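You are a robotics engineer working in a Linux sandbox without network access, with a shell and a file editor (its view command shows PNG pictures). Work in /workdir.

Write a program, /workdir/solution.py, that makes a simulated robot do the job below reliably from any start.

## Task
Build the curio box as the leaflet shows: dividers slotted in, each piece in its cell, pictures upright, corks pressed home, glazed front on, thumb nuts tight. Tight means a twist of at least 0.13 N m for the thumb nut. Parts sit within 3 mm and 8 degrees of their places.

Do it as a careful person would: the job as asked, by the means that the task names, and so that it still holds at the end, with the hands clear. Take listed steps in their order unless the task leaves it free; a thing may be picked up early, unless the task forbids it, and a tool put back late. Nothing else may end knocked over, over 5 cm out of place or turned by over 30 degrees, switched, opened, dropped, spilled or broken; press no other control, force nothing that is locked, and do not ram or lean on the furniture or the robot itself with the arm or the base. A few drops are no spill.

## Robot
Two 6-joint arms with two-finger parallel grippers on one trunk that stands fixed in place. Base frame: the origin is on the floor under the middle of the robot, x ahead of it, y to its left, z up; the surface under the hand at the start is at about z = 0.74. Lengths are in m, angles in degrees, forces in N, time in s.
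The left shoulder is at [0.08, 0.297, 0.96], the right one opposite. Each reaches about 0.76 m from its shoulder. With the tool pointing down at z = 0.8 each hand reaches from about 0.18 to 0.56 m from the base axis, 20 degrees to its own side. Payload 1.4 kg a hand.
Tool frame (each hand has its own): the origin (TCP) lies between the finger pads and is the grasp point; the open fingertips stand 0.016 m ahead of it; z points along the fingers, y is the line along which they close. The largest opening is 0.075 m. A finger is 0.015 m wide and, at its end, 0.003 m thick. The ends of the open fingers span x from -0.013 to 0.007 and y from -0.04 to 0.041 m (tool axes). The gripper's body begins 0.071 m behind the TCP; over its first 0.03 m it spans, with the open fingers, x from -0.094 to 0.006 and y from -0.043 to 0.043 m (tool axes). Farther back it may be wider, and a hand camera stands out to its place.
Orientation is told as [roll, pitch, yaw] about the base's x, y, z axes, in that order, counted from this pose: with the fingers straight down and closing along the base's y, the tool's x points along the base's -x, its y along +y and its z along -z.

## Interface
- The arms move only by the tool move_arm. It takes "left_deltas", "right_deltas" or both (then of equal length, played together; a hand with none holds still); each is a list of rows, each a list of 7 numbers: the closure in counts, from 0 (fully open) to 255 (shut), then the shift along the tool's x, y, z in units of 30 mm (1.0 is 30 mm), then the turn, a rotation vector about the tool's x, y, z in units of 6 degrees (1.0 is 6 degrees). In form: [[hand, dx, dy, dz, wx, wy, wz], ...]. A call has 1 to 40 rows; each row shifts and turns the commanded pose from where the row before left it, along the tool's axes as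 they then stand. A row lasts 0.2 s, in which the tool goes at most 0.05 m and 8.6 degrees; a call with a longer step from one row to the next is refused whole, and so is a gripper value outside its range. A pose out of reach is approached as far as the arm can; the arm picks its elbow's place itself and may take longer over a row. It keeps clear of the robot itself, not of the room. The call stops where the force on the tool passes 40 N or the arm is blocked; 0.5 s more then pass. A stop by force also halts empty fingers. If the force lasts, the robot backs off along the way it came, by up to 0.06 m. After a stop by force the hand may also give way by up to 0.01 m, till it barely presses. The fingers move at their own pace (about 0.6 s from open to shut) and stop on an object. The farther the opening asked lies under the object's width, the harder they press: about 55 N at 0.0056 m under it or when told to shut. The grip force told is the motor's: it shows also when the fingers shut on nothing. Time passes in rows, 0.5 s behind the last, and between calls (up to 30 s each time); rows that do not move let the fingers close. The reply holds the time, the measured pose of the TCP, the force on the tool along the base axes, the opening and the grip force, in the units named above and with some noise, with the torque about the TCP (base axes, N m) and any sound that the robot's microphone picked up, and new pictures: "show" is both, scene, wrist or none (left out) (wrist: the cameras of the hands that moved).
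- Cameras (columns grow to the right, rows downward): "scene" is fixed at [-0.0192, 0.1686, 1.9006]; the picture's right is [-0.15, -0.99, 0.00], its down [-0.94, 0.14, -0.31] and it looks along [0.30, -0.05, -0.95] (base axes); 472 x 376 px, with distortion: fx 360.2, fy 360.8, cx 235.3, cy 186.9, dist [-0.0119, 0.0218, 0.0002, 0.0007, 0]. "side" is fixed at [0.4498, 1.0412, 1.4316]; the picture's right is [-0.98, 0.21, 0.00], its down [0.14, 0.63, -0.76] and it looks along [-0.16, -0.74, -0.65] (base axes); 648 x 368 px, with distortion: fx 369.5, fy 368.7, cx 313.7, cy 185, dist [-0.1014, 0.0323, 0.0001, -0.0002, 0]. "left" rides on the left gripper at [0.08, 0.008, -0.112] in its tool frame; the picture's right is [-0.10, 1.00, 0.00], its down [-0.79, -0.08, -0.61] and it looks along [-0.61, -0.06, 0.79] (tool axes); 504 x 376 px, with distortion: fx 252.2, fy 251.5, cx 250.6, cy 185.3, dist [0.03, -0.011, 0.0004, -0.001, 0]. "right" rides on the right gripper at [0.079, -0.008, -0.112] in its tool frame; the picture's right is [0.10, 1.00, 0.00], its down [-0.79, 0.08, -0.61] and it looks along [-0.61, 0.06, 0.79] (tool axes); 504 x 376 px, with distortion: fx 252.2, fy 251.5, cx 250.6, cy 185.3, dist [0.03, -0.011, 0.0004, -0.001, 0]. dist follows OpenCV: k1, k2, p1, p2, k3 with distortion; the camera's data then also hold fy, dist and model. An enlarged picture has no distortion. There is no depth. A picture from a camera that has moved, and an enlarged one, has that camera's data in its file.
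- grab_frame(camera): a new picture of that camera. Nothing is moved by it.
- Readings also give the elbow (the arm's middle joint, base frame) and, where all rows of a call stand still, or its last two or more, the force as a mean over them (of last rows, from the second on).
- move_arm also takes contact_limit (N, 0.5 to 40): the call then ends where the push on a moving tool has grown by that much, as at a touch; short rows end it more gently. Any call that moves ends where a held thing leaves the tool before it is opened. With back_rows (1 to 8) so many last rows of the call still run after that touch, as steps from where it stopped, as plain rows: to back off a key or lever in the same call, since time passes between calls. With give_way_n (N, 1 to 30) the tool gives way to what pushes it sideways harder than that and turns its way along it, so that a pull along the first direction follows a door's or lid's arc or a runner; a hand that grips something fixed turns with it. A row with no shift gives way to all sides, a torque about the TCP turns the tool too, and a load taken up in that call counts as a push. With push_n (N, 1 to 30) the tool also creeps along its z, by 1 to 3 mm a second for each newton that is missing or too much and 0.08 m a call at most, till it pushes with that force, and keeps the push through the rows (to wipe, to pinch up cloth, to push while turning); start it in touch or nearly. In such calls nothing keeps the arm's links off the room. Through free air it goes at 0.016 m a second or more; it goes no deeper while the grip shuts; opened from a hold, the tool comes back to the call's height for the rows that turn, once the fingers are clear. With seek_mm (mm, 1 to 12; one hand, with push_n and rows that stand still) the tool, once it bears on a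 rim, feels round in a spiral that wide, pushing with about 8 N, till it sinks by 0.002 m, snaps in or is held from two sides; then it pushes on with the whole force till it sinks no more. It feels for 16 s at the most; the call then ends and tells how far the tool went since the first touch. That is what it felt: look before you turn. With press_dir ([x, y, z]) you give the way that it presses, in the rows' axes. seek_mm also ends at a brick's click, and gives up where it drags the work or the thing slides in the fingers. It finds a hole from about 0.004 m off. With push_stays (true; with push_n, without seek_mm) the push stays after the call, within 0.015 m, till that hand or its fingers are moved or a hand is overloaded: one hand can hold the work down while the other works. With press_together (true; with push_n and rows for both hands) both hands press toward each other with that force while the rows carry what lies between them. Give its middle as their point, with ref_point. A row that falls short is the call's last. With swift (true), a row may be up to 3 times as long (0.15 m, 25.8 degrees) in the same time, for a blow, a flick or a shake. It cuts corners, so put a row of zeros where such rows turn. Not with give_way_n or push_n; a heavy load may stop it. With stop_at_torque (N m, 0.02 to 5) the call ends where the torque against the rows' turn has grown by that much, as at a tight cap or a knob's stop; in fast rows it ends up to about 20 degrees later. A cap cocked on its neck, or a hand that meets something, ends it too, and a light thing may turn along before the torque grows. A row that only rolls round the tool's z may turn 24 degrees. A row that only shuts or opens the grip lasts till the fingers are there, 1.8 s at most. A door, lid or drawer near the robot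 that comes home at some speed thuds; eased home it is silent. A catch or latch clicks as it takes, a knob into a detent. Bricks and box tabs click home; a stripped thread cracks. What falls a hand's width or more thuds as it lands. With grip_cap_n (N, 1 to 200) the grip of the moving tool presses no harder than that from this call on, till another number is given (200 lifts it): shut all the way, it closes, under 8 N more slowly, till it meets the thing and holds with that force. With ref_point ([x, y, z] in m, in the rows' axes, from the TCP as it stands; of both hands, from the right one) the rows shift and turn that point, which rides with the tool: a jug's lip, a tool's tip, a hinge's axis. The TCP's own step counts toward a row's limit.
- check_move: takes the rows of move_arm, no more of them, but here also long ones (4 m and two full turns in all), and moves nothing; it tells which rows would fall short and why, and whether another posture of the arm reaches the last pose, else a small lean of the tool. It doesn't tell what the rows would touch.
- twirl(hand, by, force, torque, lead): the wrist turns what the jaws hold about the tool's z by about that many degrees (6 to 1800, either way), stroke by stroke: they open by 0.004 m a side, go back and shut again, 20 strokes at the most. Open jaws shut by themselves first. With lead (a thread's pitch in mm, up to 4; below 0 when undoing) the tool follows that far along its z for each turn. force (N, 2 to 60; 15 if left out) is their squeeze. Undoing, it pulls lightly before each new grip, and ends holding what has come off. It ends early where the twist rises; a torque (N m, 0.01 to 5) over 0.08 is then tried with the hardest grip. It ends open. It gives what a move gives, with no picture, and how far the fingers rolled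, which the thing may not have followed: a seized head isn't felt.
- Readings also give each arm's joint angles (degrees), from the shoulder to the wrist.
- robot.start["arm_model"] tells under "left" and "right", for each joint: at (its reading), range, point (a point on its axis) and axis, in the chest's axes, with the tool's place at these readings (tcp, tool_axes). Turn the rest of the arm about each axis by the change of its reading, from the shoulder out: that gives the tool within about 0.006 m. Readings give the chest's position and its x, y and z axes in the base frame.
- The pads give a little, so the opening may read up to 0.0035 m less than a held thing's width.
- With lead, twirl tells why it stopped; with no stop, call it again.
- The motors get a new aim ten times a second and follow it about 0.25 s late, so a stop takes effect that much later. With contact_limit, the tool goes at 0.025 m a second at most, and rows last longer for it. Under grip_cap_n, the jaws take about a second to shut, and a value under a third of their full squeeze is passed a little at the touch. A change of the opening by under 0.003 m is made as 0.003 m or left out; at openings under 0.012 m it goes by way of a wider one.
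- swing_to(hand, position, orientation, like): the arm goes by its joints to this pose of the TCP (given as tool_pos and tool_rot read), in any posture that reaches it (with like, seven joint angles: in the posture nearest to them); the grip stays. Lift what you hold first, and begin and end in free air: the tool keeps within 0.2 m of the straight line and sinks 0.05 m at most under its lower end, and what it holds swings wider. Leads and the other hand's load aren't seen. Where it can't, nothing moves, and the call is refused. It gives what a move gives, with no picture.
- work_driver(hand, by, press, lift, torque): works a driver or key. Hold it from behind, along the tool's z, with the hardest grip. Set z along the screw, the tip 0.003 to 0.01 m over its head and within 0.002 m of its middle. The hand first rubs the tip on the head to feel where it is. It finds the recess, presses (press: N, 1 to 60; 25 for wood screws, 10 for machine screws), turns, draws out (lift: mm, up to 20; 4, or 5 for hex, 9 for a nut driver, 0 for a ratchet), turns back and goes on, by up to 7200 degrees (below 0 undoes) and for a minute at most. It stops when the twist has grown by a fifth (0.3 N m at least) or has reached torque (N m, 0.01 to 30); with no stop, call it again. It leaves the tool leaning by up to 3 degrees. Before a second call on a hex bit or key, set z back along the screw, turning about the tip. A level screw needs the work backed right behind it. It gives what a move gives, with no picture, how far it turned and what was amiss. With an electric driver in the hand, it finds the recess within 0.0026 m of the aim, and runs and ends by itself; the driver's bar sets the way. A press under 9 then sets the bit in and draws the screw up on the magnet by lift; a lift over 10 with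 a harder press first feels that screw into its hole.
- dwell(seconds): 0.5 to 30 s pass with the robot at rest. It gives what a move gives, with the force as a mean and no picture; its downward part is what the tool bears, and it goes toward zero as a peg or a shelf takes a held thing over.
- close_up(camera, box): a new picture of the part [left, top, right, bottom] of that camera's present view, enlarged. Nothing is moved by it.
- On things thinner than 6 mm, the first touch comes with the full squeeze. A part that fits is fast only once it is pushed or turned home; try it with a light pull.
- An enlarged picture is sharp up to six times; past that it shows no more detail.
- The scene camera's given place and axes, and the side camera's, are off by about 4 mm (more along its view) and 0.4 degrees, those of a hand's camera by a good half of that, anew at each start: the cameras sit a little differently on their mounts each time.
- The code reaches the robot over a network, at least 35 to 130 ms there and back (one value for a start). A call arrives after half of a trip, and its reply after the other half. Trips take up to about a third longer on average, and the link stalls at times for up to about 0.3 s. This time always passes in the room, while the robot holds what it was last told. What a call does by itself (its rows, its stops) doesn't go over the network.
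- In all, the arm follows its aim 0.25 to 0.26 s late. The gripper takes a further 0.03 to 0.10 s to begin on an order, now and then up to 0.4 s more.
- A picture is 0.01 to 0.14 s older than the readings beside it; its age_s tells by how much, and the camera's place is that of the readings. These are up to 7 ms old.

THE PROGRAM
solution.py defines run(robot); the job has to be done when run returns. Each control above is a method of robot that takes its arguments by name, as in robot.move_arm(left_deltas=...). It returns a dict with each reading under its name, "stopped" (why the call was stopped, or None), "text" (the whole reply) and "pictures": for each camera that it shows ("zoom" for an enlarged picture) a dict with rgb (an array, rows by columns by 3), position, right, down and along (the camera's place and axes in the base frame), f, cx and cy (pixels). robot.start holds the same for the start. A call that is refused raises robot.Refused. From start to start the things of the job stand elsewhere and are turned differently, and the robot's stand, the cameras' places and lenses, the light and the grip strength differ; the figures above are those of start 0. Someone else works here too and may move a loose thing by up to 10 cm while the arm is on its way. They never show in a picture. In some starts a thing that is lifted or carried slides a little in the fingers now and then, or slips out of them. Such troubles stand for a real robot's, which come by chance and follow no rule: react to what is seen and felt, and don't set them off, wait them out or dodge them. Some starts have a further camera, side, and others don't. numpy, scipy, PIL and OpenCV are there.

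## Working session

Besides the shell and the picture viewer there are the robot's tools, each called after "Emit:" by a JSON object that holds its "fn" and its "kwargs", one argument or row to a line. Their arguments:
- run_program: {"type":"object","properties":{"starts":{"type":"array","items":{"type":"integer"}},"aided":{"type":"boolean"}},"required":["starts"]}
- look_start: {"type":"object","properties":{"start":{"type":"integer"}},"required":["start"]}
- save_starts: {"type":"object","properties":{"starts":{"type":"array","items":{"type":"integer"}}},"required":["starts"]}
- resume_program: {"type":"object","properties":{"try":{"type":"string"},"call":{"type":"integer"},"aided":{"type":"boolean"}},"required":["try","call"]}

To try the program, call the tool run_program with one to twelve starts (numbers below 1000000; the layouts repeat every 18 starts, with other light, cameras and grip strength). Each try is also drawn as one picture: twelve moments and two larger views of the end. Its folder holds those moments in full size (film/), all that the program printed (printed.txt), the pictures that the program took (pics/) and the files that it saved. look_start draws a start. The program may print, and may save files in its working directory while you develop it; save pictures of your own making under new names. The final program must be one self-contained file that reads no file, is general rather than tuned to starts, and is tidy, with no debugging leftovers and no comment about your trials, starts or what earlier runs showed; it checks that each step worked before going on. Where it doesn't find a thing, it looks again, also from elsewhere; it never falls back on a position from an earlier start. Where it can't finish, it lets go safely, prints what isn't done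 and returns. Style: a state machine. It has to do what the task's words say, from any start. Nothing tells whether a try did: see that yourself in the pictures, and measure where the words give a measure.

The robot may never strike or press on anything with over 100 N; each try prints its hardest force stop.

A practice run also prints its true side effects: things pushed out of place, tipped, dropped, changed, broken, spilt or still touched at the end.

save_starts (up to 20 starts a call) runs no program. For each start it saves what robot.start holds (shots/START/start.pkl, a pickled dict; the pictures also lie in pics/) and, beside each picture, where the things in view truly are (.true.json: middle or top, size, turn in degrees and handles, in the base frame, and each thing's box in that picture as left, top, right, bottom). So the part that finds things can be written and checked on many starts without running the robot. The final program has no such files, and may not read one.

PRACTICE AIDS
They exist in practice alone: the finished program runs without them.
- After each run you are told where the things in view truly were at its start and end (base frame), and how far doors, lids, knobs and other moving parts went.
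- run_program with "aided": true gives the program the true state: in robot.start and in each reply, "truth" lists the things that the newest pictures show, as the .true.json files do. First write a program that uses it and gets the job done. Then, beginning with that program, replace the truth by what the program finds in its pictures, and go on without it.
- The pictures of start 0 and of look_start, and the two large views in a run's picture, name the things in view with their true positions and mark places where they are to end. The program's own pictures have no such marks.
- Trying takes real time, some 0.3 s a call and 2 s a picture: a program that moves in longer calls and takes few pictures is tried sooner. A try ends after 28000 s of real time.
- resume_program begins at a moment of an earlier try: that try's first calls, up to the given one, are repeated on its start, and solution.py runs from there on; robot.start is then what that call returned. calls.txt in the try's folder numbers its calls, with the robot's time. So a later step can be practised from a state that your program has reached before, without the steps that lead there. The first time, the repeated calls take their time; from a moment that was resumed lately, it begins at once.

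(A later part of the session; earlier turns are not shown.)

```bash
cd /workdir && awk '$1>=740 && $1<=750' runs/060_start2037/moves.txt | cut -c1-200; awk '$1>=922 && $1<=933' runs/060_start2036/moves.txt | cut -c1-200; grep -E "^ *(74[4-8])" runs/060_start2037/calls.txt | cut -c1-200;  L() { grep -v -e kept -e "head pan" runs/060_start$1/log.txt; }; L 2029 | grep -A130 SABOTAGE | cut -c1-150 | grep -v -e "  search" -e "assign 0" | head -40; L 2028 | grep -A20 SABOTAGE | cut -c1-150
```

```text
740 l 3 c255  p [429.6 130.1 31.9] lag [0.9 0.7 -2.9] q [23.2 40.4 0.0 98.5 29.1 91.0 17.7] F [-2.6 0.7 0.6] w 29.4 33.5
742 l 4 c255  p [430.0 130.4 30.5] lag [0.6 0.4 -6.5] q [23.2 40.6 0.0 98.5 28.9 91.0 17.7] F [-1.0 -0.9 3.1] w 29.4 33.2
743 l 7 c255  p [429.8 130.0 30.6] lag [0.8 0.8 -6.6] q [23.2 40.6 0.0 98.5 28.9 90.8 17.6] F [-0.8 0.0 3.0] w 29.4 33.9
745 l 1 c255  p [429.8 130.0 31.0] lag [0.2 0.2 -2.4] q [23.2 40.6 0.0 98.5 28.9 90.9 17.7] F [0.5 0.8 0.9] w 29.4 33.5
746 l 1 c128  p [430.1 130.5 30.4] lag [-0.1 -0.3 -1.8] q [23.1 40.6 0.0 98.6 28.7 91.0 17.6] F [0.4 -0.2 -0.3] w 38.1 3.9
747 l 2 c128  p [427.2 132.5 86.8] lag [2.6 -1.4 4.0] q [23.0 34.1 0.0 95.0 39.3 90.9 17.5] F [-0.7 0.6 -3.2] w 37.2 0.0
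748 l 2 c128  p [425.4 133.8 132.9] lag [1.5 -0.7 4.2] q [22.9 30.6 0.0 89.4 49.0 90.9 17.5] F [-5.8 1.7 -1.3] w 37.2 0.1
749 l 17 c128  p [111.9 586.2 259.0] lag [-1.8 -2.1 0.7] q [-79.6 5.1 0.0 94.1 71.4 90.2 0.3] F [0.4 1.0 0.1] w 37.2 0.1
923 r 3 c255  p [371.2 103.8 30.7] lag [-0.9 1.1 -2.7] q [53.5 63.6 0.0 54.3 53.5 104.8 50.4] F [0.6 2.0 0.1] w 29.3 34.3
925 r 4 c255  p [371.2 104.8 29.5] lag [-0.9 0.2 -6.5] q [53.5 64.0 0.0 53.9 53.6 104.8 50.4] F [0.5 0.6 -0.1] w 29.3 34.2
926 r 7 c255  p [371.2 104.9 29.7] lag [-0.9 0.1 -6.7] q [53.6 63.8 0.0 54.2 53.4 105.0 50.4] F [0.9 0.7 1.4] w 29.3 34.1
928 r 1 c255  p [371.4 104.7 29.7] lag [-0.5 0.2 -2.0] q [53.5 63.8 0.0 54.1 53.4 105.0 50.4] F [-0.2 -1.1 0.1] w 29.3 34.2
929 r 1 c128  p [371.1 103.6 27.0] lag [-0.2 1.3 0.7] q [53.5 63.8 0.0 54.9 52.7 105.0 50.3] F [0.3 -0.3 0.3] w 37.8 3.2
930 r 3 c128  p [370.1 99.6 69.0] lag [1.2 3.3 18.2] q [53.4 60.5 0.0 51.4 60.0 105.0 50.3] F [0.1 0.3 -0.1] w 37.2 0.0
931 r 5 c128  p [367.7 97.6 112.3] lag [2.6 1.5 6.9] q [53.4 59.9 0.0 42.9 70.2 105.0 50.2] F [-4.4 -4.8 -0.9] w 37.2 0.1
932 r 24 c128  p [111.3 -587.4 262.5] lag [-1.2 3.3 -2.8] q [-79.6 5.9 0.0 92.3 72.8 90.6 0.3] F [0.1 -0.6 0.1] w 37.2 0.1
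744 765.5 s grab_frame
745 766.5 s move_arm
746 767.5 s move_arm
747 768.5 s move_arm
748 769.6 s move_arm
SABOTAGE
TROUBLE red jar sabotage
== recover red jar call 436 t 473 cpu 60 mem 258
== survey red jar call 438 t 480 cpu 60 mem 258
find_case 0.84 0.88 [-0.6 1.2 -0.0 | 0.0 0.0 -0.0] [0.2 -0.0 -0.0 | 0.0 0.0 -0.0]
assign 13 (red jar) [0.7 0.8 0.8]
== search red jar call 455 t 480 cpu 65 mem 265
assign 1 (red jar) [0.6]
  hover 0.47 45 [1.1 1.1 -0.0 | 0.0 0.0 -0.0]
  close 0.91 171 [-0.1 -0.5 -0.2 | 0.0 0.0 0.0]
== choose red jar call 588 t 783 cpu 77 mem 265
  route [388.3 63.2] (7.56 insert left 10.00 0.00 0.00 [388.8 62.2])
== approach red jar call 589 t 783 cpu 78 mem 265
  hover 0.49 45 [-0.5 -1.3 -0.0 | 0.0 -0.0 -0.0]
  close 0.85 163 [0.1 0.1 -0.2 | -0.0 -0.0 -0.0]
== grip red jar call 594 t 796 cpu 79 mem 265
  at grip [1.2 0.3 0.2 | -0.3 0.2 0.1] [-1.0 0.7 0.1]
  shut 26.20 32.40 [0.9 -0.4 0.5 | 0.1 0.2 0.0] [0.5 -0.1 0.5]
  held 0.90 135 [0.9 0.2 -0.2 | 0.2 0.1 -0.0] ideal [-0.1 0.2 -0.7 | 0.2 -0.2 -0.0]
  held 0.87 135 [0.0 0.0 0.1 | 0.1 -0.1 -0.0] ideal [-0.0 0.2 -0.6 | 0.3 -0.2 -0.1]
== insert red jar call 606 t 806 cpu 79 mem 265
  over [-0.2 0.1 -0.1 | 0.1 -0.1 0.1] (0.87 854)
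  in hand 0.91 [-0.0 -0.0 -0.1 | -0.0 -0.0 0.0]
  look [2.8 2.9 60.9 | 0.7 -0.3 0.1] (0.87 854) [0.1 0.0 -0.8]
  look [-1.1 -0.0 22.7 | -0.4 0.0 -0.2] (0.83 727) [0.0 -0.1 1.2]
  look [0.7 -0.2 9.4 | 0.1 -0.1 0.3] (0.81 678) [-0.1 -0.2 1.0]
  look [0.7 0.6 8.6 | 0.3 -0.2 -0.1] (0.81 681) [-4.0 1.4 0.8]
  look [-0.5 -0.9 10.1 | -0.2 0.1 0.2] (0.82 668) [-1.8 0.3 0.2]
  look [0.3 -0.2 9.6 | -0.1 -0.1 -0.2] (0.81 677) [0.4 -0.1 1.0]
  look [0.0 -0.6 0.5 | -0.2 -0.0 -0.2] (0.79 588) [0.4 -0.9 1.1]
  look [0.1 -0.7 -0.4 | -0.0 0.2 -0.1] (0.80 588) [-1.3 0.3 3.1]
== check red jar call 628 t 827 cpu 81 mem 265
  offset 0.90 167 [0.1 -0.7 -0.7 | -0.0 -0.3 0.0] (0.87 799)
  true ([-31.4 -32.6 18.0] tilt 0 yaw 108.00 (0.75 0.77) case [-0.7 1.3 0.0 | 0.0 0.0 -0.2])
== choose red jar call 630 t 827 cpu 81 mem 265
  route [198.0 -313.5] (14.03 stage right 20.00 3.76 0.00 [270.0 -150.0])
== approach green jar call 631 t 827 cpu 83 mem 265
  locate green jar ((green jar 1.04 [-4.5 1.5]))
  hover 0.62 39 [-1.5 1.7 0.0 | -0.0 -0.0 0.0]
  hover 0.36 39 [-4.1 -1.7 -0.0 | 0.0 -0.0 0.0]
SABOTAGE
TROUBLE short divider it hasn't come along
== recover short divider call 146 t 184 cpu 23 mem 255
== survey short divider call 148 t 191 cpu 23 mem 255
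find_case 0.83 0.74 [-1.1 -1.5 -0.0 | -0.0 0.0 0.0] [-0.0 0.0 -0.0 | -0.0 0.0 0.0]
assign 15 () [0.8 0.9 0.9]
== search short divider call 164 t 191 cpu 27 mem 264
  rack (0.80) 296 [3.1 -2.1 0.0 | 0.0 -0.0 0.3] home [3.2 0.2 0.0 | 0.0 -0.0 -21.7]
  hover 0.99 78 [0.0 -0.2 0.1 | 0.0 0.0 -0.3]
== choose short divider call 167 t 204 cpu 28 mem 264
  route [594.7 -208.9] (13.34 stage right 40.00 39.57 -0.00 [477.2 71.5])
  route [600.1 -295.8] (14.22 stage right 40.00 39.57 0.00 [477.2 71.5])
  route [653.8 -145.1] (16.95 stage right 40.00 39.57 -4.00 [477.2 71.5])
== approach short divider call 168 t 204 cpu 29 mem 264
  rack (0.77) 291 [1.6 1.2 0.0 | -0.0 -0.0 -0.2] home [5.1 0.7 0.0 | -0.0 -0.0 -21.9]
  hover 0.97 68 [-0.0 -0.4 0.2 | -0.0 -0.0 0.2]
== grip short divider call 171 t 209 cpu 29 mem 264
  at grip [-0.0 0.7 0.5 | 0.0 -0.0 -0.1] [-4.6 0.2 1.0]
  shut 1.90 51.80 [-0.2 0.1 0.3 | 0.1 -0.2 -0.1] [0.1 0.5 0.6]
  rack (0.72) 196 [-1.5 -0.9 0.0 | 0.0 0.0 0.1] home [3.3 0.4 0.0 | 0.0 0.0 -21.9]
== insert short divider call 177 t 215 cpu 29 mem 264
```

```bash
cd /workdir; wc -l src/*.py; cat dev/config.json; cat src/p4_arm.py
```

```text
   191 src/p1_geometry.py
   326 src/p2_vision.py
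   113 src/p3_models.py
   261 src/p4_arm.py
   132 src/p5_space.py
   254 src/p6_parts.py
   198 src/p7_survey.py
   338 src/p8_bench.py
   204 src/p9_insert.py
    95 src/pa_fasten.py
   490 src/pb_job.py
  2602 total
{"max": 120}


# ---------------------------------------------------------------------------------------------
# Calibration and arm motion

NO_LOAD = np.zeros((0, 3))


class Calibration:
    """A Kalman filter for what the readings get wrong, and for the place of the case.

    Per arm it holds the joints' offsets and sag, a drift of the TCP that the joints take up, the tilt of the base and
    the camera's seat. The drift about cancels the offsets in the middle of the arm's range.
    """
    PART = {"left": slice(0, 20), "right": slice(20, 40)}
    MIDDLE = np.array([0, 32, 99, 49, 0, 0]) * DEG

    def __init__(self):
        mean = np.r_[np.zeros(6), np.array([0.03, 0.03, 0.4]) * DEG, np.zeros(11)]
        spread = np.r_[np.array([0.8, 0.6, 0.6, 4, 1.8, 3.5, 0.02, 0.05, 0.2]) * DEG, np.full(3, 4 * MM),
                       np.full(2, 0.7 * DEG), np.full(3, 2.2 * MM), np.full(3, 0.2 * DEG)]
        motion, torques = leverage("left", self.MIDDLE)
        ties = np.eye(20)
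        ties[9:12, :9] = -np.c_[motion[:3], motion[:3, 1:4] * torques]
        self.state = np.r_[ties @ mean, ties @ mean, 0, 0, 0]
        self.covariance = self.doubt = block_diag(*[ties * spread**2 @ ties.T] * 2, np.diag([6 * MM, 6 * MM, 0.5 * DEG]) ** 2)
        self.pivots = {side: frame(None, forward(side, self.MIDDLE)[0][:3, 3]) for side in SIDES}
        self.mounts = {}

    def own(self, side, state=None):
        return (self.state if state is None else state)[self.PART[side]]

    def base(self, side, state=None):
        return self.pivots[side] @ frame(rot([*self.own(side, state)[12:14], 0])) @ inv(self.pivots[side])

    def error(self, side, q, state=None):
        """What the joints' true angles differ by from these readings."""
        own, (motion, torques) = self.own(side, state), leverage(side, q)
        error = own[:6] + np.linalg.solve(motion.T @ motion + 1e-4 * np.eye(6), own[9:12] @ motion[:3])
        error[1:4] += own[6:9] * torques
        return error

    def tool(self, side, q, state=None):
        return self.base(side, state) @ forward(side, q + self.error(side, q, state))[0]

    def camera(self, side, q, state=None):
        return self.tool(side, q, state) @ self.mounts[side] @ twist(self.own(side, state)[14:])

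    def case(self, state=None):
        return on_table(*(self.state if state is None else state)[40:])

    def angles(self, side, pose):
        """The joint readings at which the tool truly has this pose, or comes as near to it as it can.

        The elbow's error grows as the inverse of its bend, so each round solves for the bend directly.
        """
        true = inverse(side, inv(self.base(side)) @ pose)
        true[2] = max(true[2], STRAIGHT)
        q = true + FOLDING * max(50 * DEG - true[2], 0)
        for _ in range(4):
            error = self.error(side, q)
            product = error[2] * (q[2] - STRAIGHT)
            bend = max(true[2] - STRAIGHT, 4 * DEG, 2 * np.sqrt(max(product, 0)))
            q = true - error
            q += FOLDING * (STRAIGHT + (bend + np.sqrt(abs(bend**2 - 4 * product))) / 2 - q[2])
        return q

    def expect_case(self, pose):
        """Starts anew, doubting all, from the scene camera's word on where the case is."""
        self.state, self.covariance = np.r_[self.state[:40], pose[:2, 3], yaw_of(pose)], self.doubt

    def variants(self, side):
        """The state, and what it may as well be with the two least known joints of this arm farther off."""
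        pitch, roll = (self.covariance[k] / np.sqrt(self.covariance[k, k]) for k in self.PART[side].start + np.array([3, 5]))
        return [self.state + a * pitch + b * roll for a in (0, -1, 1, -2, 2, -3, 3) for b in (0, -1.2, 1.2)]

    def update(self, side, q, fit, body, noise):
        """Takes in the fit of a body whose pose `body(state)` gives. Tells whether it was credible enough for that."""
        camera, axes, expected = self.camera(side, q), fit.axes, inv(body(self.state))

        def apparent(state):
            return untwist(inv(axes) @ camera @ inv(self.camera(side, q, state)) @ body(state) @ expected @ axes)

        seen = untwist(inv(axes) @ fit.pose @ expected @ axes)
        noise = np.linalg.inv(fit.information * 0.3 + 1e-3 * np.eye(6)) + np.diag(noise) ** 2
        used = np.r_[np.arange(40)[self.PART[side]], 40:43]
        state, H = self.state.copy(), np.zeros((6, 43))
        for _ in range(2):
            here = apparent(state)
            H[:, used] = np.array([apparent(state + 1e-5 * step) - here for step in np.eye(43)[used]]).T / 1e-5
            spread = H @ self.covariance @ H.T + noise
            gain = self.covariance @ H.T @ np.linalg.inv(spread)
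            miss = seen - here + H @ (state - self.state)
            state = self.state + gain @ miss
        note("    surprise", np.sqrt(miss @ np.linalg.solve(spread, miss) / 6))  #D
        if miss @ np.linalg.solve(spread, miss) > 6 * 4**2:
            return False
        self.state, self.covariance = state, self.covariance - gain @ spread @ gain.T
        return True


class Arm:
    """One arm, moved and read in true poses. `load` holds points of what it carries, in the tool frame."""
    PLAY = np.array([0.8, 0.6, 0.6, 0.5, 0.8, 0.8]) * DEG
    KEEP_OFF = np.array([2, 2, 5, 1.5, 2, 2]) * DEG
    STIFFNESS = np.array([80.0, 80, 80, 40, 10, 10])

    def __init__(self, robot, side, calibration):
        self.robot, self.side, self.calibration = robot, side, calibration
        self.closure, self.load, self.heard, self.in_step = 0.0, NO_LOAD, 0, True
        self.take(robot.start)
        self.command = self.reading
        calibration.mounts[side] = inv(self.reading) @ Picture(robot.start["pictures"][side]).pose

    def take(self, reply):
        roll, pitch, yaw = np.array(reply[self.side + "_tool_rot"]) * DEG
        self.reading = frame(rot_z(yaw) @ rot_y(pitch) @ rot_x(roll) @ DOWN, reply[self.side + "_tool_pos"])
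        self.q = inverse(self.side, self.reading)
        self.width = reply[self.side + "_width"]
        self.force = np.array(reply[self.side + "_ft_force"])
        self.torque = np.array(reply[self.side + "_wrist_torque"])
        self.reply = reply

    @property
    def pose(self):
        return self.calibration.tool(self.side, self.q)

    @property
    def camera(self):
        return self.calibration.camera(self.side, self.q)

    @property
    def aim(self):
        """The true pose that the command stands for."""
        return self.calibration.tool(self.side, inverse(self.side, self.command))

    def angles(self, pose):
        return self.calibration.angles(self.side, pose)

    def true(self, q):
        return q + self.calibration.error(self.side, q)

    def slack(self, q):
        """How far the nearest joint is from its limit, as read or in truth. The elbow counts less, as it nears its end fast."""
        both = np.array([q, self.true(q)])
        room = np.minimum(both.min(0) - JOINT_LOW, JOINT_HIGH - both.max(0))
        room[2] = (min(room[2], q[2] - np.ptp(both[:, 2]) - JOINT_LOW[2]) - 6 * DEG) * 0.5
        return room.min()

    def paced(self, start, goal):
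        """The poses, one a row, on the way between two joint readings. A nearly straight elbow moves slowly,
        and so does the arm where the readings' error changes fast."""
        shares = np.linspace(0, 1, 2 + int(np.abs(goal - start).max() / (4 * DEG)))
        path = start + (goal - start) * shares[:, None]
        ways = np.array([untwist(inv(a) @ b) for a, b in itertools.pairwise(forward(self.side, q)[0] for q in path)])
        elbow = np.abs(np.diff(path[:, 2])) / (np.interp(path[1:, 2] / DEG, (45, 85), (2.5, 6)) * DEG)
        drift = np.abs(np.diff([self.true(q) - q for q in path], axis=0)).max(1) / DEG
        rows = np.r_[0, np.cumsum(np.max([norm(ways[:, :3]) / 0.045, norm(ways[:, 3:]) / (7.8 * DEG), elbow, drift], axis=0) + 1e-6)]
        return [forward(self.side, start + (goal - start) * share)[0]
                for share in np.interp(np.linspace(0, rows[-1], int(rows[-1]) + 2)[1:], rows, shares)]

    def swing(self, *waypoints, pause=0, **options):
        """Goes by the joints through these joint readings, each kept inside the limits."""
        steps = []
        for q in waypoints:
            for pose in self.paced(inverse(self.side, self.command), np.clip(q, JOINT_LOW + self.KEEP_OFF, JOINT_HIGH - self.KEEP_OFF)):
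                steps.append(untwist(inv(self.command) @ pose))
                self.command = pose
        rows = [[float(v) for v in (self.closure, *step[:3] / 0.03, *step[3:] / (6 * DEG))]
                for step in steps + [np.zeros(6)] * pause]
        for first in range(0, len(rows), 40):
            self.take(self.robot.move_arm(**{self.side + "_deltas": rows[first:first + 40]}, **options))
            self.heard += self.reply["text"].count("heard: snap")
            if self.reply["stopped"] or "out of reach" in self.reply["text"]:
                self.command, self.in_step = self.reading, False
                raise Trouble(f"the {self.side} arm stopped: {self.reply['stopped'] or 'it fell short'}")

    def send(self, poses, **options):
        self.swing(*map(self.angles, poses), **options)

    def get_in_step(self):
        """After a stop or hard work the robot's commanded pose is only roughly known; an absolute move sets it anew."""
        roll, pitch, yaw = Rotation.from_matrix(self.command[:3, :3] @ DOWN).as_euler("xyz", degrees=True)
        self.in_step = False
        with contextlib.suppress(self.robot.Refused):
            self.take(self.robot.swing_to(hand=self.side, position=self.command[:3, 3].tolist(), orientation=[roll, pitch, yaw],
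                                          like=list(self.reply[self.side + "_joint angles"])))
            self.in_step = True
        note("  in step", self.in_step, inv(self.command) @ self.reading)  #D

    def line(self, *targets, step=40 * MM, turn=7 * DEG, **options):
        """Goes straight through these true poses."""
        poses, last = [], self.aim
        for target in targets:
            way = untwist(inv(last) @ target)
            count = int(max(norm(way[:3]) / step, norm(way[3:]) / turn)) + 1
            poses += [blend(last, target, (k + 1) / count) for k in range(count)]
            last = target
        self.send(poses, **options)

    def nudge(self, target, gain=1.0, **options):
        """Moves the command by what the tool lacks of this true pose."""
        way = untwist(inv(self.pose) @ target) * gain
        count = int(max(norm(way[:3]) / 0.01, norm(way[3:]) / (4 * DEG))) + 1
        lead = inverse(self.side, self.command) - self.q
        self.swing(*(self.angles(self.pose @ twist(way * (k + 1) / count)) + lead for k in range(count)), **options)

    def settle(self, target, across=0.8 * MM, height=1.5 * MM, tries=5):
        for _ in range(tries):
            if gap_xy(self.pose, target) < across and abs(self.pose[2, 3] - target[2, 3]) < height:
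                break
            self.nudge(target, 0.8)

    def come_down(self, target, bias):
        """Backs off and comes down to the pose, with the joints' play taken up the same way each time."""
        high, middle, low = (self.angles(raised(target, height)) + bias for height in (0.01, 0.004, 0))
        way = np.sign(low - high)
        way[[0, 4, 5]] = 1
        back = high - way * self.PLAY
        self.swing(self.angles(raised(self.aim, 0.008)), back, back, high, high, middle, low)

    def sink(self, depth, rows=3):
        self.send([raised(self.aim, -depth * (k + 1) / rows) for k in range(rows)])

    def wiggle(self, radius, turns=2):
        """Circles about the command, wider where the arm is softer."""
        ring = [[radius * np.cos(a), (radius + 1.5 * MM) * np.sin(a), 0] for a in np.arange(6 * turns) * np.pi / 3]
        self.send([shifted(self.aim, rot_z(self.q[0]) @ offset) for offset in ring] + [self.aim])

    def leaning(self, q, point, force):
        """The joint command that makes a point of the tool, held up at these joint readings, bear with this force."""
        lever = forward(self.side, self.true(q))[0][:3, :3] @ point
        return q + np.r_[force, np.cross(lever, force)] @ leverage(self.side, self.true(q))[0] / self.STIFFNESS

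    def jaws(self, width, **options):
        self.closure = float(np.clip(255 * (1 - width / 0.075), 0, 255))
        self.swing(pause=1, **options)

    def hand(self, tool=None, margin=1.5):
        """The hand as a body that hides things."""
        return self.pose if tool is None else tool, finger_models(round(self.width / MM), UNKNOWN, margin) + [PALM]

    def picture(self):
        picture = Picture(self.robot.grab_frame(camera=self.side)["pictures"][self.side])
        picture.pose = self.camera
        return picture


def enlarged(robot, camera, whole, low, high):
    """A part of a camera's view, with its pose carried over from the whole picture."""
    picture = Picture(robot.close_up(camera=camera, box=[int(round(v)) for v in (*low, *high)])["pictures"]["zoom"])
    picture.pose = whole.pose @ inv(whole.told) @ picture.told
    return picture


def close_up(robot, camera, whole, points):
    """An enlarged picture that holds these points."""
    pixels = np.clip(whole.pixels(points), 0, whole.size)
    half = whole.size / 2 * np.clip((np.ptp(pixels, axis=0) / whole.size).max(), 1 / 6, 1)
    middle = np.clip((pixels.min(0) + pixels.max(0)) / 2, half, whole.size - half)
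    return enlarged(robot, camera, whole, middle - half, middle + half)
```

```bash
cd /workdir; cat src/pb_job.py
```

```text
# ---------------------------------------------------------------------------------------------
# The job

PARKED = {side: np.array([sign * 80, 5, 94, 72, 0, 0]) * DEG for side, sign in zip(SIDES, (1, -1))}


def calibration_views(arm, case, terrain, count):
    """Joint readings, as different as can be, at which the hand's camera shows the case."""
    views = []
    for yaw, lean, bank, distance, x in itertools.product((0, -35, 35, -70, 70), (20, 0, 40), (0, -20, 20),
                                                          (0.22, 0.19, 0.26), (0, -0.06, 0.06)):
        axes = pointing(bearing(arm.side, case[:3, 3]) + yaw * DEG, lean * DEG, bank * DEG)
        pose = looking_at(arm, apply(case, [x, 0, 0.02]), axes, distance)
        q = arm.angles(pose)
        if arm.slack(q) > 4 * DEG and terrain.clearance(body_points(arm, q) - UP * 0.03, 12):
            views.append(q)
    chosen = views[:1]
    while len(chosen) < min(count, len(views)):
        chosen.append(max(views, key=lambda q: norm((chosen - q) * [3, 2, 1.5, 1, 1, 0.6]).min()))
    return chosen


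def learn_from_view(arm, known):
    """Takes the case and the fingers in the hand's picture into the calibration, which has had `known` such views."""
    calibration, picture, best = arm.calibration, arm.picture(), None
    for state in calibration.variants(arm.side)[:None if known < 3 else 1]:
        start = picture.pose @ inv(calibration.camera(arm.side, arm.q, state)) @ calibration.case(state)
        fit = Fit([picture], start, CASE, [TABLE, arm.hand()], [0.02] * 3 + [0.1] * 3, axes=arm.pose,
                  reach=56 if known < 2 else 30, rounds=(8, 6, 4, 3, 2, 2))
        best = fit if best is None or fit.score > best.score else best
        if best.score > 0.75:
            break
    note("  view", known, best.score, best.count, inv(arm.pose) @ best.pose @ inv(calibration.case()) @ arm.pose)  #D
    keep("view", picture, best, [TABLE, arm.hand()], best.score < 0.65)  #D
    if best.score < 0.65 or not calibration.update(arm.side, arm.q, best, calibration.case, [0.5 * MM] * 3 + [0.1 * DEG] * 3):
        return False
    picture.pose, ends, roots = arm.camera, finger_models(75, FINGER), finger_models(75)
    fit = Fit([picture], arm.pose, ends[:6] + ends[8:14], [TABLE, (arm.pose, roots[6:8] + roots[14:] + [PALM])],
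              [0.004] * 3 + [0.002] * 3, reach=0 if known else 12)
    note("  fingers", fit.score, inv(arm.pose) @ fit.pose)  #D
    if fit.score > 0.6:
        calibration.update(arm.side, arm.q, fit, lambda state: calibration.tool(arm.side, arm.q, state),
                           [0.3 * MM] * 3 + [5 * DEG] * 3)
    return True


class Job:
    """The state machine. Each state does one step, checks it, and returns the next state.

    `part` is the part in work, `route` its way, and `held` its pose in the tool's frame while it is in the jaws.
    """
    TRIES = 20

    def __init__(self, robot):
        self.robot, self.bench, self.calibration = robot, Bench(robot), Calibration()
        self.arms = [Arm(robot, side, self.calibration) for side in SIDES]
        self.part, self.route, self.held, self.origin, self.calibrated = self.bench.parts[0], None, None, None, False

    def run(self):
        state = self.survey
        state = resumed(self, state)  #D
        while state:
            try:
                entered(self, state)  #D
                state = state()
            except Exception as trouble:
                if not isinstance(trouble, (Trouble, self.robot.Refused)): crashed(self)  #D
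                print(f"{self.part.name}: {trouble}")
                note("TROUBLE", self.part.name, str(trouble))  #D
                self.part.failed += [self.route] * (state in (self.approach, self.drag, self.grip, self.put_down, self.insert))
                state = self.retry(self.recover) if state != self.finish else None
        undone = [part.name for part in self.bench.parts if not part.done]
        print("Not done: " + ", ".join(undone) if undone else "The curio box is built.")

    def retry(self, state, count=1):
        """Counts a try at the part in work, and leads on to this state while tries are left."""
        self.part.tries += count
        return state if self.part.tries <= self.TRIES else self.finish

    def other(self, arm):
        return self.arms[arm is self.arms[0]]

    def swing(self, arm, q):
        waypoints = plan_swing(arm, q, self.bench.terrain(), self.other(arm))
        if waypoints is None:
            raise Trouble(f"the {arm.side} arm has no free way")
        arm.swing(*waypoints, pause=2)

    def go(self, arm, pose):
        self.swing(arm, arm.angles(pose))

    def park(self, *arms):
        for arm in sorted(arms, key=lambda arm: -arm.pose[2, 3]):
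            if np.abs(arm.q - PARKED[arm.side]).max() > 8 * DEG:
                self.swing(arm, PARKED[arm.side])
            if not arm.in_step or norm((arm.command - arm.reading)[:3, 3]) > 0.012:
                arm.get_in_step()

    def look_again(self, arms, points):
        """Brings a hand's camera to another view of these points, a new one with each try. Returns its arm, if there is one."""
        options = viewpoints(arms, points[::1 + len(points) // 12], self.bench.terrain(self.part))[:12]
        if not options:
            return None
        arm, pose = options[5 * self.part.tries % len(options)]
        self.park(self.other(arm))
        arm.jaws(0.075)
        self.go(arm, pose)
        return arm

    def hover(self):
        route = self.route
        self.park(self.other(route.arm))
        route.arm.jaws(0 if route.deed == "drag" else self.part.opening(route.touch), grip_cap_n=200)
        self.go(route.arm, raised(self.part.pose @ route.touch, 0.07 if route.deed == "drag" else HOVER))

    def take_hold(self):
        """Comes down on the part and shuts the jaws on it."""
        part, route, arm = self.part, self.route, self.route.arm
        self.origin = part.pose @ route.touch
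        arm.settle(raised(self.origin, 0.027), 1.5 * MM, 3 * MM)
        arm.nudge(self.origin, pause=1)
        arm.settle(self.origin, 1.2 * MM)
        note("  at grip", inv(self.origin) @ arm.pose, arm.force)  #D
        arm.jaws(0, grip_cap_n=40 if part.small else 200)
        note("  shut", arm.width / MM, arm.reply[arm.side + "_finger_force"], inv(self.origin) @ arm.pose, arm.force)  #D
        if not self.holds() or arm.width > part.width(route.grip) + 3 * MM:
            raise Trouble("the jaws haven't shut on it")

    def holds(self):
        return self.route.arm.width > max(self.part.width(self.route.grip) - 5 * MM, MM)

    def let_go(self, pose, opening=16 * MM):
        """Opens the jaws on a part that stands at this pose, and draws the hand up."""
        arm = self.route.arm
        arm.swing(inverse(arm.side, blend(arm.command, arm.reading, 0.7)))
        arm.jaws(max(arm.width + RELEASE + MM, opening))
        self.part.pose, self.held, arm.load = pose, None, NO_LOAD
        arm.line(raised(arm.pose, 0.06))

    def follow_case(self, before):
        """Keeps the route's end in the case, which stood at `before`."""
        if self.bench.in_case(self.bench.case @ inv(before) @ self.route.end):
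            self.route = self.route._replace(end=self.bench.case @ inv(before) @ self.route.end)

    def inspect(self, goal, arm=None):
        """Makes sure that the part has this pose in the case. Looks from where this arm is, and from other sides if need be."""
        part, poses = self.part, []
        for _ in range(4):
            arm = arm or self.look_again(self.arms, apply(goal, part.top))
            pose = arm and self.bench.in_place(arm, part, goal)
            note("  true", true_of(part.name, part.pose))  #D
            if pose is not None and norm(apply(pose, part.points) - apply(goal, part.points)).max() < 3.5 * MM:
                return
            poses += [pose] * (pose is not None)
            part.tries, arm = part.tries + 1, None
            if len(poses) == 2:
                break
        part.pose, part.placed = poses[-1] if poses else None, False
        raise Trouble("it isn't in its place")

    # The states

    def survey(self):
        self.park(*self.arms)
        self.bench.survey(self.arms)
        if not self.calibrated:
            return self.calibrate
        return self.search if self.bench.missing() else self.choose

    def calibrate(self):
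        bench = self.bench
        self.calibration.expect_case(bench.case)
        for arm in self.arms:
            self.park(self.other(arm))
            known = 0
            for q in calibration_views(arm, bench.case, bench.terrain(), 12):
                if known < 7:
                    self.swing(arm, q)
                    arm.swing(pause=6 if known < 2 else 0)
                    known += learn_from_view(arm, known)
            if known < 4:
                raise Trouble(f"the {arm.side} camera doesn't show the case")
        note("calibrated", inv(bench.case) @ self.calibration.case(), self.calibration.state[:20] / MM, self.calibration.state[20:40] / MM)  #D
        bench.move_all(self.calibration.case() @ inv(bench.case))
        self.calibrated = True
        return self.search if bench.missing() else self.choose

    def search(self):
        """Looks with the hands' cameras for the parts that the scene camera doesn't show: on the mat, and in the seats
        into which one may have slipped."""
        bench = self.bench
        for points in bench.hiding_places():
            wanted = [part for part in bench.missing() if part.small]
            if not wanted:
                break
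            arm = self.look_again(self.arms, points)
            if arm:
                picture = arm.picture()
                area = points[:, :2].mean(0) + np.array([[-0.15], [0.15]])
                view = Overview([picture], area, [PLATE, arm.hand(), (bench.leaflet, EASEL)])
                view.keep_to(bench.mat)
                view.hide(bench.covers(), 3)
                note("  search", points.mean(0) / MM, len(points))  #D
                keep("search", picture)  #D
                bench.assign(view, wanted)
        for part in bench.missing():
            for seat in bench.seats(part) if part.failed or part.kind == "divider" else ():
                arm = part.pose is None and self.look_again(self.arms, apply(seat, part.top))
                if arm:
                    part.pose = seat
                    if not bench.locate(arm, part):
                        part.pose = None
        if bench.missing():
            bench.checked = [(pose, name) for pose, name in bench.checked if name]
        return self.choose

    def choose(self):
        """Takes up the next part of the leaflet, and of several like pieces the one that is easiest to get."""
        bench = self.bench
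        waiting = [part for part in bench.parts if not part.done]
        if not waiting:
            return self.finish
        part = waiting[0]
        if part.name == "short divider":
            part = max((twin for twin in waiting if twin.name == part.name), key=lambda twin: gap_xy(bench.case @ twin.goal, bench.rack))
        self.part = part
        if part.placed:
            return self.press if part.kind == "cork" else self.screw
        pieces = [twin for twin in waiting if twin.name == part.name and twin.pose is not None]
        if not pieces or bench.disturbed():
            return self.retry(self.survey, 1 if pieces else 4)
        stages, routes = bench.stages(part), {}
        for piece in pieces:
            router = Router(self.arms, part, bench.case @ part.goal, bench.terrain(piece))
            route = router.best(piece.pose, stages)
            if route is None and part.small and not any(routes.values()):
                route = plan_drag(self.arms, part, piece.pose, router)
            note("  route", piece.pose[:2, 3] / MM, route and (route.cost, route.deed, route.arm.side, np.arccos(-route.grip[2, 2]) / DEG, route.grip[0, 3] / MM, np.arcsin(route.touch[2, 1]) / DEG, route.end[:2, 3] / MM))  #D
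            routes[piece] = route
        stock, handle = [piece for piece in pieces if piece in bench.stock()], None
        if stock and (astray(bench.rack, bench.home) or not all(routes.values())):
            handle = min(bench.stock(), key=lambda piece: piece.pose[0, 3] + abs((inv(bench.rack) @ piece.pose)[0, 3]))
            if not any(route for piece, route in routes.items() if piece is not handle):
                shift = plan_shift(self.arms, bench, handle, [piece for piece in stock if piece is not handle] or stock)
                note("  shift", shift and (shift.cost, inv(bench.home) @ shift.end @ inv(handle.pose) @ bench.rack, np.arcsin(shift.touch[2, 1]) / DEG))  #D
                if shift:
                    self.part, self.route = handle, shift
                    return self.approach
        options = [(route.cost - 20 * bench.in_case(piece.pose) + 50 * (route.deed == "drag" or piece is handle), route, piece)
                   for piece, route in routes.items() if route]
        if not options:
            print(f"{part.name}: it is out of reach")
            return self.retry(self.survey, 3)
        _, self.route, piece = min(options, key=lambda option: option[0])
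        part.pose, piece.pose = piece.pose, part.pose
        return self.approach

    def approach(self):
        """Brings the hand over the part and measures it, from a second side if need be."""
        bench, part, route, arm, expected = self.bench, self.part, self.route, self.route.arm, self.part.pose
        self.hover()
        found = bench.locate(arm, part)
        away = found is None and self.look_again([arm], apply(expected, part.top))
        if away:
            found = bench.locate(arm, part)
        if found is None:
            if part.small:
                bench.checked.append((expected, None))
                part.pose = None
            return self.retry(self.survey)
        if found is not part or gap_yaw(part.pose, expected) > 12 * DEG or arm.slack(arm.angles(part.pose @ route.touch)) < DEG:
            return self.retry(self.choose)
        if away:
            self.hover()
        return {"drag": self.drag, "shift": self.shift}.get(route.deed, self.grip)

    def drag(self):
        """Draws a far part nearer, with a light touch on its far edge."""
        part, arm = self.part, self.route.arm
        start, way = part.pose @ self.route.touch, (self.route.end - part.pose)[:3, 3] * [1, 1, 0]

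        def pressing(share, force):
            return arm.leaning(arm.angles(shifted(start, way * share)), FINGERTIP, -UP * force)

        note("  true", true_at(part.name, part.pose, self.robot))  #D
        arm.line(raised(start, 0.02))
        arm.settle(raised(start, 0.008), MM, 2 * MM)
        note("  at drag", inv(start) @ arm.pose, arm.force)  #D
        arm.swing(*(pressing(0, force) for force in np.linspace(0, 3, 5)), pause=2)
        note("  touch", (arm.pose[:3, 3] - start[:3, 3]) / MM, arm.force, true_at(part.name, part.pose, self.robot))  #D
        before = arm.pose
        arm.swing(*(pressing(share, 3) for share in np.linspace(0, 1, 13)[1:]), pause=1)
        note("  pulled", (arm.pose[:3, 3] - start[:3, 3]) / MM, arm.force, true_at(part.name, part.pose, self.robot))  #D
        part.pose = levelled(shifted(part.pose, arm.pose[:3, 3] - before[:3, 3]))
        arm.line(raised(arm.pose, 0.01), raised(arm.pose, 0.06), step=15 * MM)
        note("  dragged", true_at(part.name, part.pose, self.robot))  #D
        return self.retry(self.choose)

    def shift(self):
        """Slides the rack over the mat, holding it by one of its dividers."""
        bench, part, route, arm = self.bench, self.part, self.route, self.route.arm
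        seat, end = inv(bench.rack) @ part.pose, route.end @ route.touch
        end = shifted(end, (route.end - end @ inv(route.grip))[:3, 3] * [1, 1, 0] - 2 * MM * UP)
        self.take_hold()
        note("  rack truth", true_rack(self.robot))  #D
        arm.line(end, step=8 * MM, turn=2 * DEG)
        arm.settle(end, 2 * MM, 4 * MM, 3)
        note("  shifted", inv(end) @ arm.pose, arm.force, arm.width / MM, true_rack(self.robot))  #D
        bench.move_rack(levelled(arm.pose @ inv(route.grip) @ inv(seat)))
        self.let_go(part.pose, 24 * MM)
        if not bench.find_rack(arm.picture(), [arm.hand()]):
            raise Trouble("the rack isn't where it was put")
        note("  rack truth", true_rack(self.robot))  #D
        return self.retry(self.choose)

    def grip(self):
        """Takes the part, lifts it and measures how it sits in the fingers."""
        bench, part, route, arm = self.bench, self.part, self.route, self.route.arm
        racked = part in bench.stock()
        self.take_hold()
        self.held = part.pinched(inv(arm.pose) @ part.pose, route.grip[:3, 1])
        part.pose, arm.load = None, apply(self.held, part.outline)
        if part.small:
            self.measure_held([0.002, 0.0005, 0.002, 0.01, 0.004, 0.01], (-4, -2, 2, 4))
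        arm.line(raised(self.origin, HOVER + 0.012), step=10 * MM)
        if part.small:
            self.measure_held([0.001, 0.0005, 0.001, 0.01, 0.004, 0.01], ())
        if not self.holds():
            raise Trouble("it hasn't come along")
        if racked:
            bench.find_rack(arm.picture(), [arm.hand(), (arm.pose @ self.held, part.bulk)])
        return self.carry()

    def carry(self):
        return self.put_down if self.route.deed == "stage" and self.part.small else self.insert

    def measure_held(self, sigma, depths):
        arm = self.route.arm
        fit = self.bench.close_fit(arm, arm.picture(), arm.pose, self.part, arm.pose @ self.held, sigma, depths=depths)
        note("  held", fit.score, fit.count, inv(arm.pose) @ fit.pose @ inv(self.held), "ideal", inv(arm.pose) @ fit.pose @ self.route.grip)  #D
        if fit.score > 0.45:
            self.held = inv(arm.pose) @ fit.pose

    def put_down(self):
        """Sets the part on the mat, from where it is taken again with another grip or by the other hand."""
        arm = self.route.arm
        target = self.route.end @ inv(self.held)
        self.go(arm, raised(target, HOVER))
        arm.settle(raised(target, 0.012), 2 * MM, 3 * MM)
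        arm.settle(raised(target, -0.003), 2 * MM, MM, 4)
        note("  down", inv(target) @ arm.pose, arm.force)  #D
        self.let_go(levelled(arm.pose @ self.held))
        return self.retry(self.choose)

    def insert(self):
        """Brings the part over its place and feeds it in."""
        bench, part, route, arm = self.bench, self.part, self.route, self.route.arm
        helper = None if part.small else self.other(arm)
        hover = raised(route.end, max(0.065, part.entry - part.goal[2, 3] + 0.04)) @ inv(self.held)
        higher = [raised(hover, rise) for rise in (0.09, 0.05) if part.kind == "divider"]
        self.go(arm, next((pose for pose in higher if arm.slack(arm.angles(pose)) > 3 * DEG), hover))
        if higher:
            arm.line(hover, step=15 * MM, pause=2)
        tool, before = bench.sight(arm, [(arm.pose @ self.held, part.bulk)])[1], bench.case
        note("  over", inv(tool) @ arm.pose, bench.score)  #D
        if gap_xy(tool, arm.pose) > 5 * MM:
            bench.follow_case(arm, tool)
            self.follow_case(before)
        insertion = Insertion(bench, arm, helper, part, self.held, self.route.end)
        if helper:
            stand = insertion.helper_pose(bench.terrain())
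            if stand is None:
                insertion.helper = None
            else:
                helper.jaws(0.075)
                self.go(helper, stand)
        insertion.straighten()
        seated = insertion.slot_in() if part.kind == "divider" else insertion.drop_in()
        self.held = insertion.held
        if not seated:
            if part.small:
                self.route = route._replace(deed="stage", end=self.origin @ inv(route.touch))
            raise Trouble("it doesn't go in")
        if part.kind == "nut":
            return self.start_nut
        self.let_go(insertion.goal)
        return self.check if route.deed == "insert" else self.retry(self.choose)

    def check(self):
        """Looks whether the part has stayed in its place."""
        part = self.part
        self.inspect(self.bench.case @ part.goal, self.route.arm)
        part.pose, part.placed, part.done = self.bench.case @ part.goal, True, part.kind != "cork"
        return self.choose

    def press(self):
        """Presses a cork home."""
        bench, cork = self.bench, self.part
        top, terrain, options = apply(cork.pose, [0, 0, 0.016]), bench.terrain(), []
        for arm, lean, yaw in itertools.product(self.arms, (15, 25, 35), (0, -25, 25)):
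            axes = pointing(bearing(arm.side, top) + yaw * DEG, lean * DEG)
            pose = frame(axes, top - axes @ FINGERTIP)
            options.append((strain(arm, raised(pose, 0.004), 0, terrain) + 0.2 * lean + 0.1 * abs(yaw) + (arm is not self.route.arm), arm, pose))
        cost, arm, pose = min(options, key=lambda option: option[0])
        note("  press with", cost, arm.side, np.arccos(-pose[2, 2]) / DEG, arm.angles(pose) / DEG)  #D
        if cost == np.inf:
            raise Trouble("no hand gets at it")
        self.park(self.other(arm))
        arm.jaws(0, grip_cap_n=200)
        self.go(arm, raised(pose, HOVER))
        if not press_cork(bench, arm, pose):
            raise Trouble("it hasn't gone home")
        cork.goal = at(*cork.goal[:2, 3], CORK_HOME * MM)
        cork.pose, cork.done = bench.case @ cork.goal, True
        return self.choose

    def start_nut(self):
        """Gives a nut its first turn before the jaws let go of it."""
        bench, nut, arm = self.bench, self.part, self.route.arm
        self.held, arm.load, nut.pose, nut.placed = None, NO_LOAD, bench.case @ nut.goal, True
        bench.follow_case(arm, bench.sight(arm)[1])
        screwing = Screwing(bench, arm, nut, self.route.grip)
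        if screwing.grasp():
            screwing.turn()
        screwing.back()
        return self.tighten(screwing)

    def screw(self):
        """Comes back to a nut that should be on its stud."""
        arm = self.route.arm
        self.inspect(self.part.pose)
        screwing = Screwing(self.bench, arm, self.part, self.route.grip)
        start = screwing.tool_at(0)
        self.park(self.other(arm))
        arm.jaws(NUT_OPENING)
        self.go(arm, raised(start, HOVER))
        arm.line(raised(start, 0.012))
        arm.settle(start)
        return self.tighten(screwing)

    def tighten(self, screwing):
        nut, arm, unseen = self.part, screwing.arm, 0
        for _ in range(int(3600 * DEG / screwing.angle)):
            unseen = 0 if screwing.measure() else unseen + 1
            if unseen > 3 or not screwing.grasp():
                raise Trouble("it isn't seen on its stud" if unseen else "the jaws have missed it")
            if screwing.turn():
                arm.jaws(NUT_OPENING)
                nut.goal = at(*nut.goal[:2, 3], NUT_SEATED * MM)
                nut.pose, nut.done = self.bench.case @ nut.goal, True
                arm.line(raised(arm.pose, 0.06), pause=2)
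                arm.get_in_step()
                return self.choose
            screwing.back()
        raise Trouble("it doesn't get tight")

    def recover(self):
        """Draws the hands up. A part that is still held goes on its way; else the bench is surveyed anew."""
        if self.held is not None and not self.holds():
            self.held, self.route.arm.load = None, NO_LOAD
        for arm in sorted(self.arms, key=lambda arm: -arm.pose[2, 3]):
            with contextlib.suppress(Trouble):
                if arm.pose[2, 3] < TABLE_Z + 0.11:
                    if arm.closure == 255 and arm.width > MM and not len(arm.load):
                        arm.jaws(arm.width + 0.012)
                    arm.line(raised(arm.pose, 0.05))
                self.park(arm)
        if self.held is None:
            return self.survey
        self.park(*self.arms)
        before = self.bench.case
        self.bench.find_case(self.bench.scene(), [PLATE] + [arm_body(arm) for arm in self.arms])
        self.follow_case(before)
        return self.carry()

    def finish(self):
        """Puts back what is still held, and takes the hands clear."""
        if self.held is not None:
            self.go(self.route.arm, raised(self.origin, HOVER))
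            self.route.arm.settle(raised(self.origin, 0.015))
            self.route.arm.settle(self.origin, 1.5 * MM, tries=3)
            self.let_go(self.route.arm.pose @ self.held)
        self.park(*self.arms)


def run(robot):
    robot = Logged(robot)  #D
    Job(robot).run()
```

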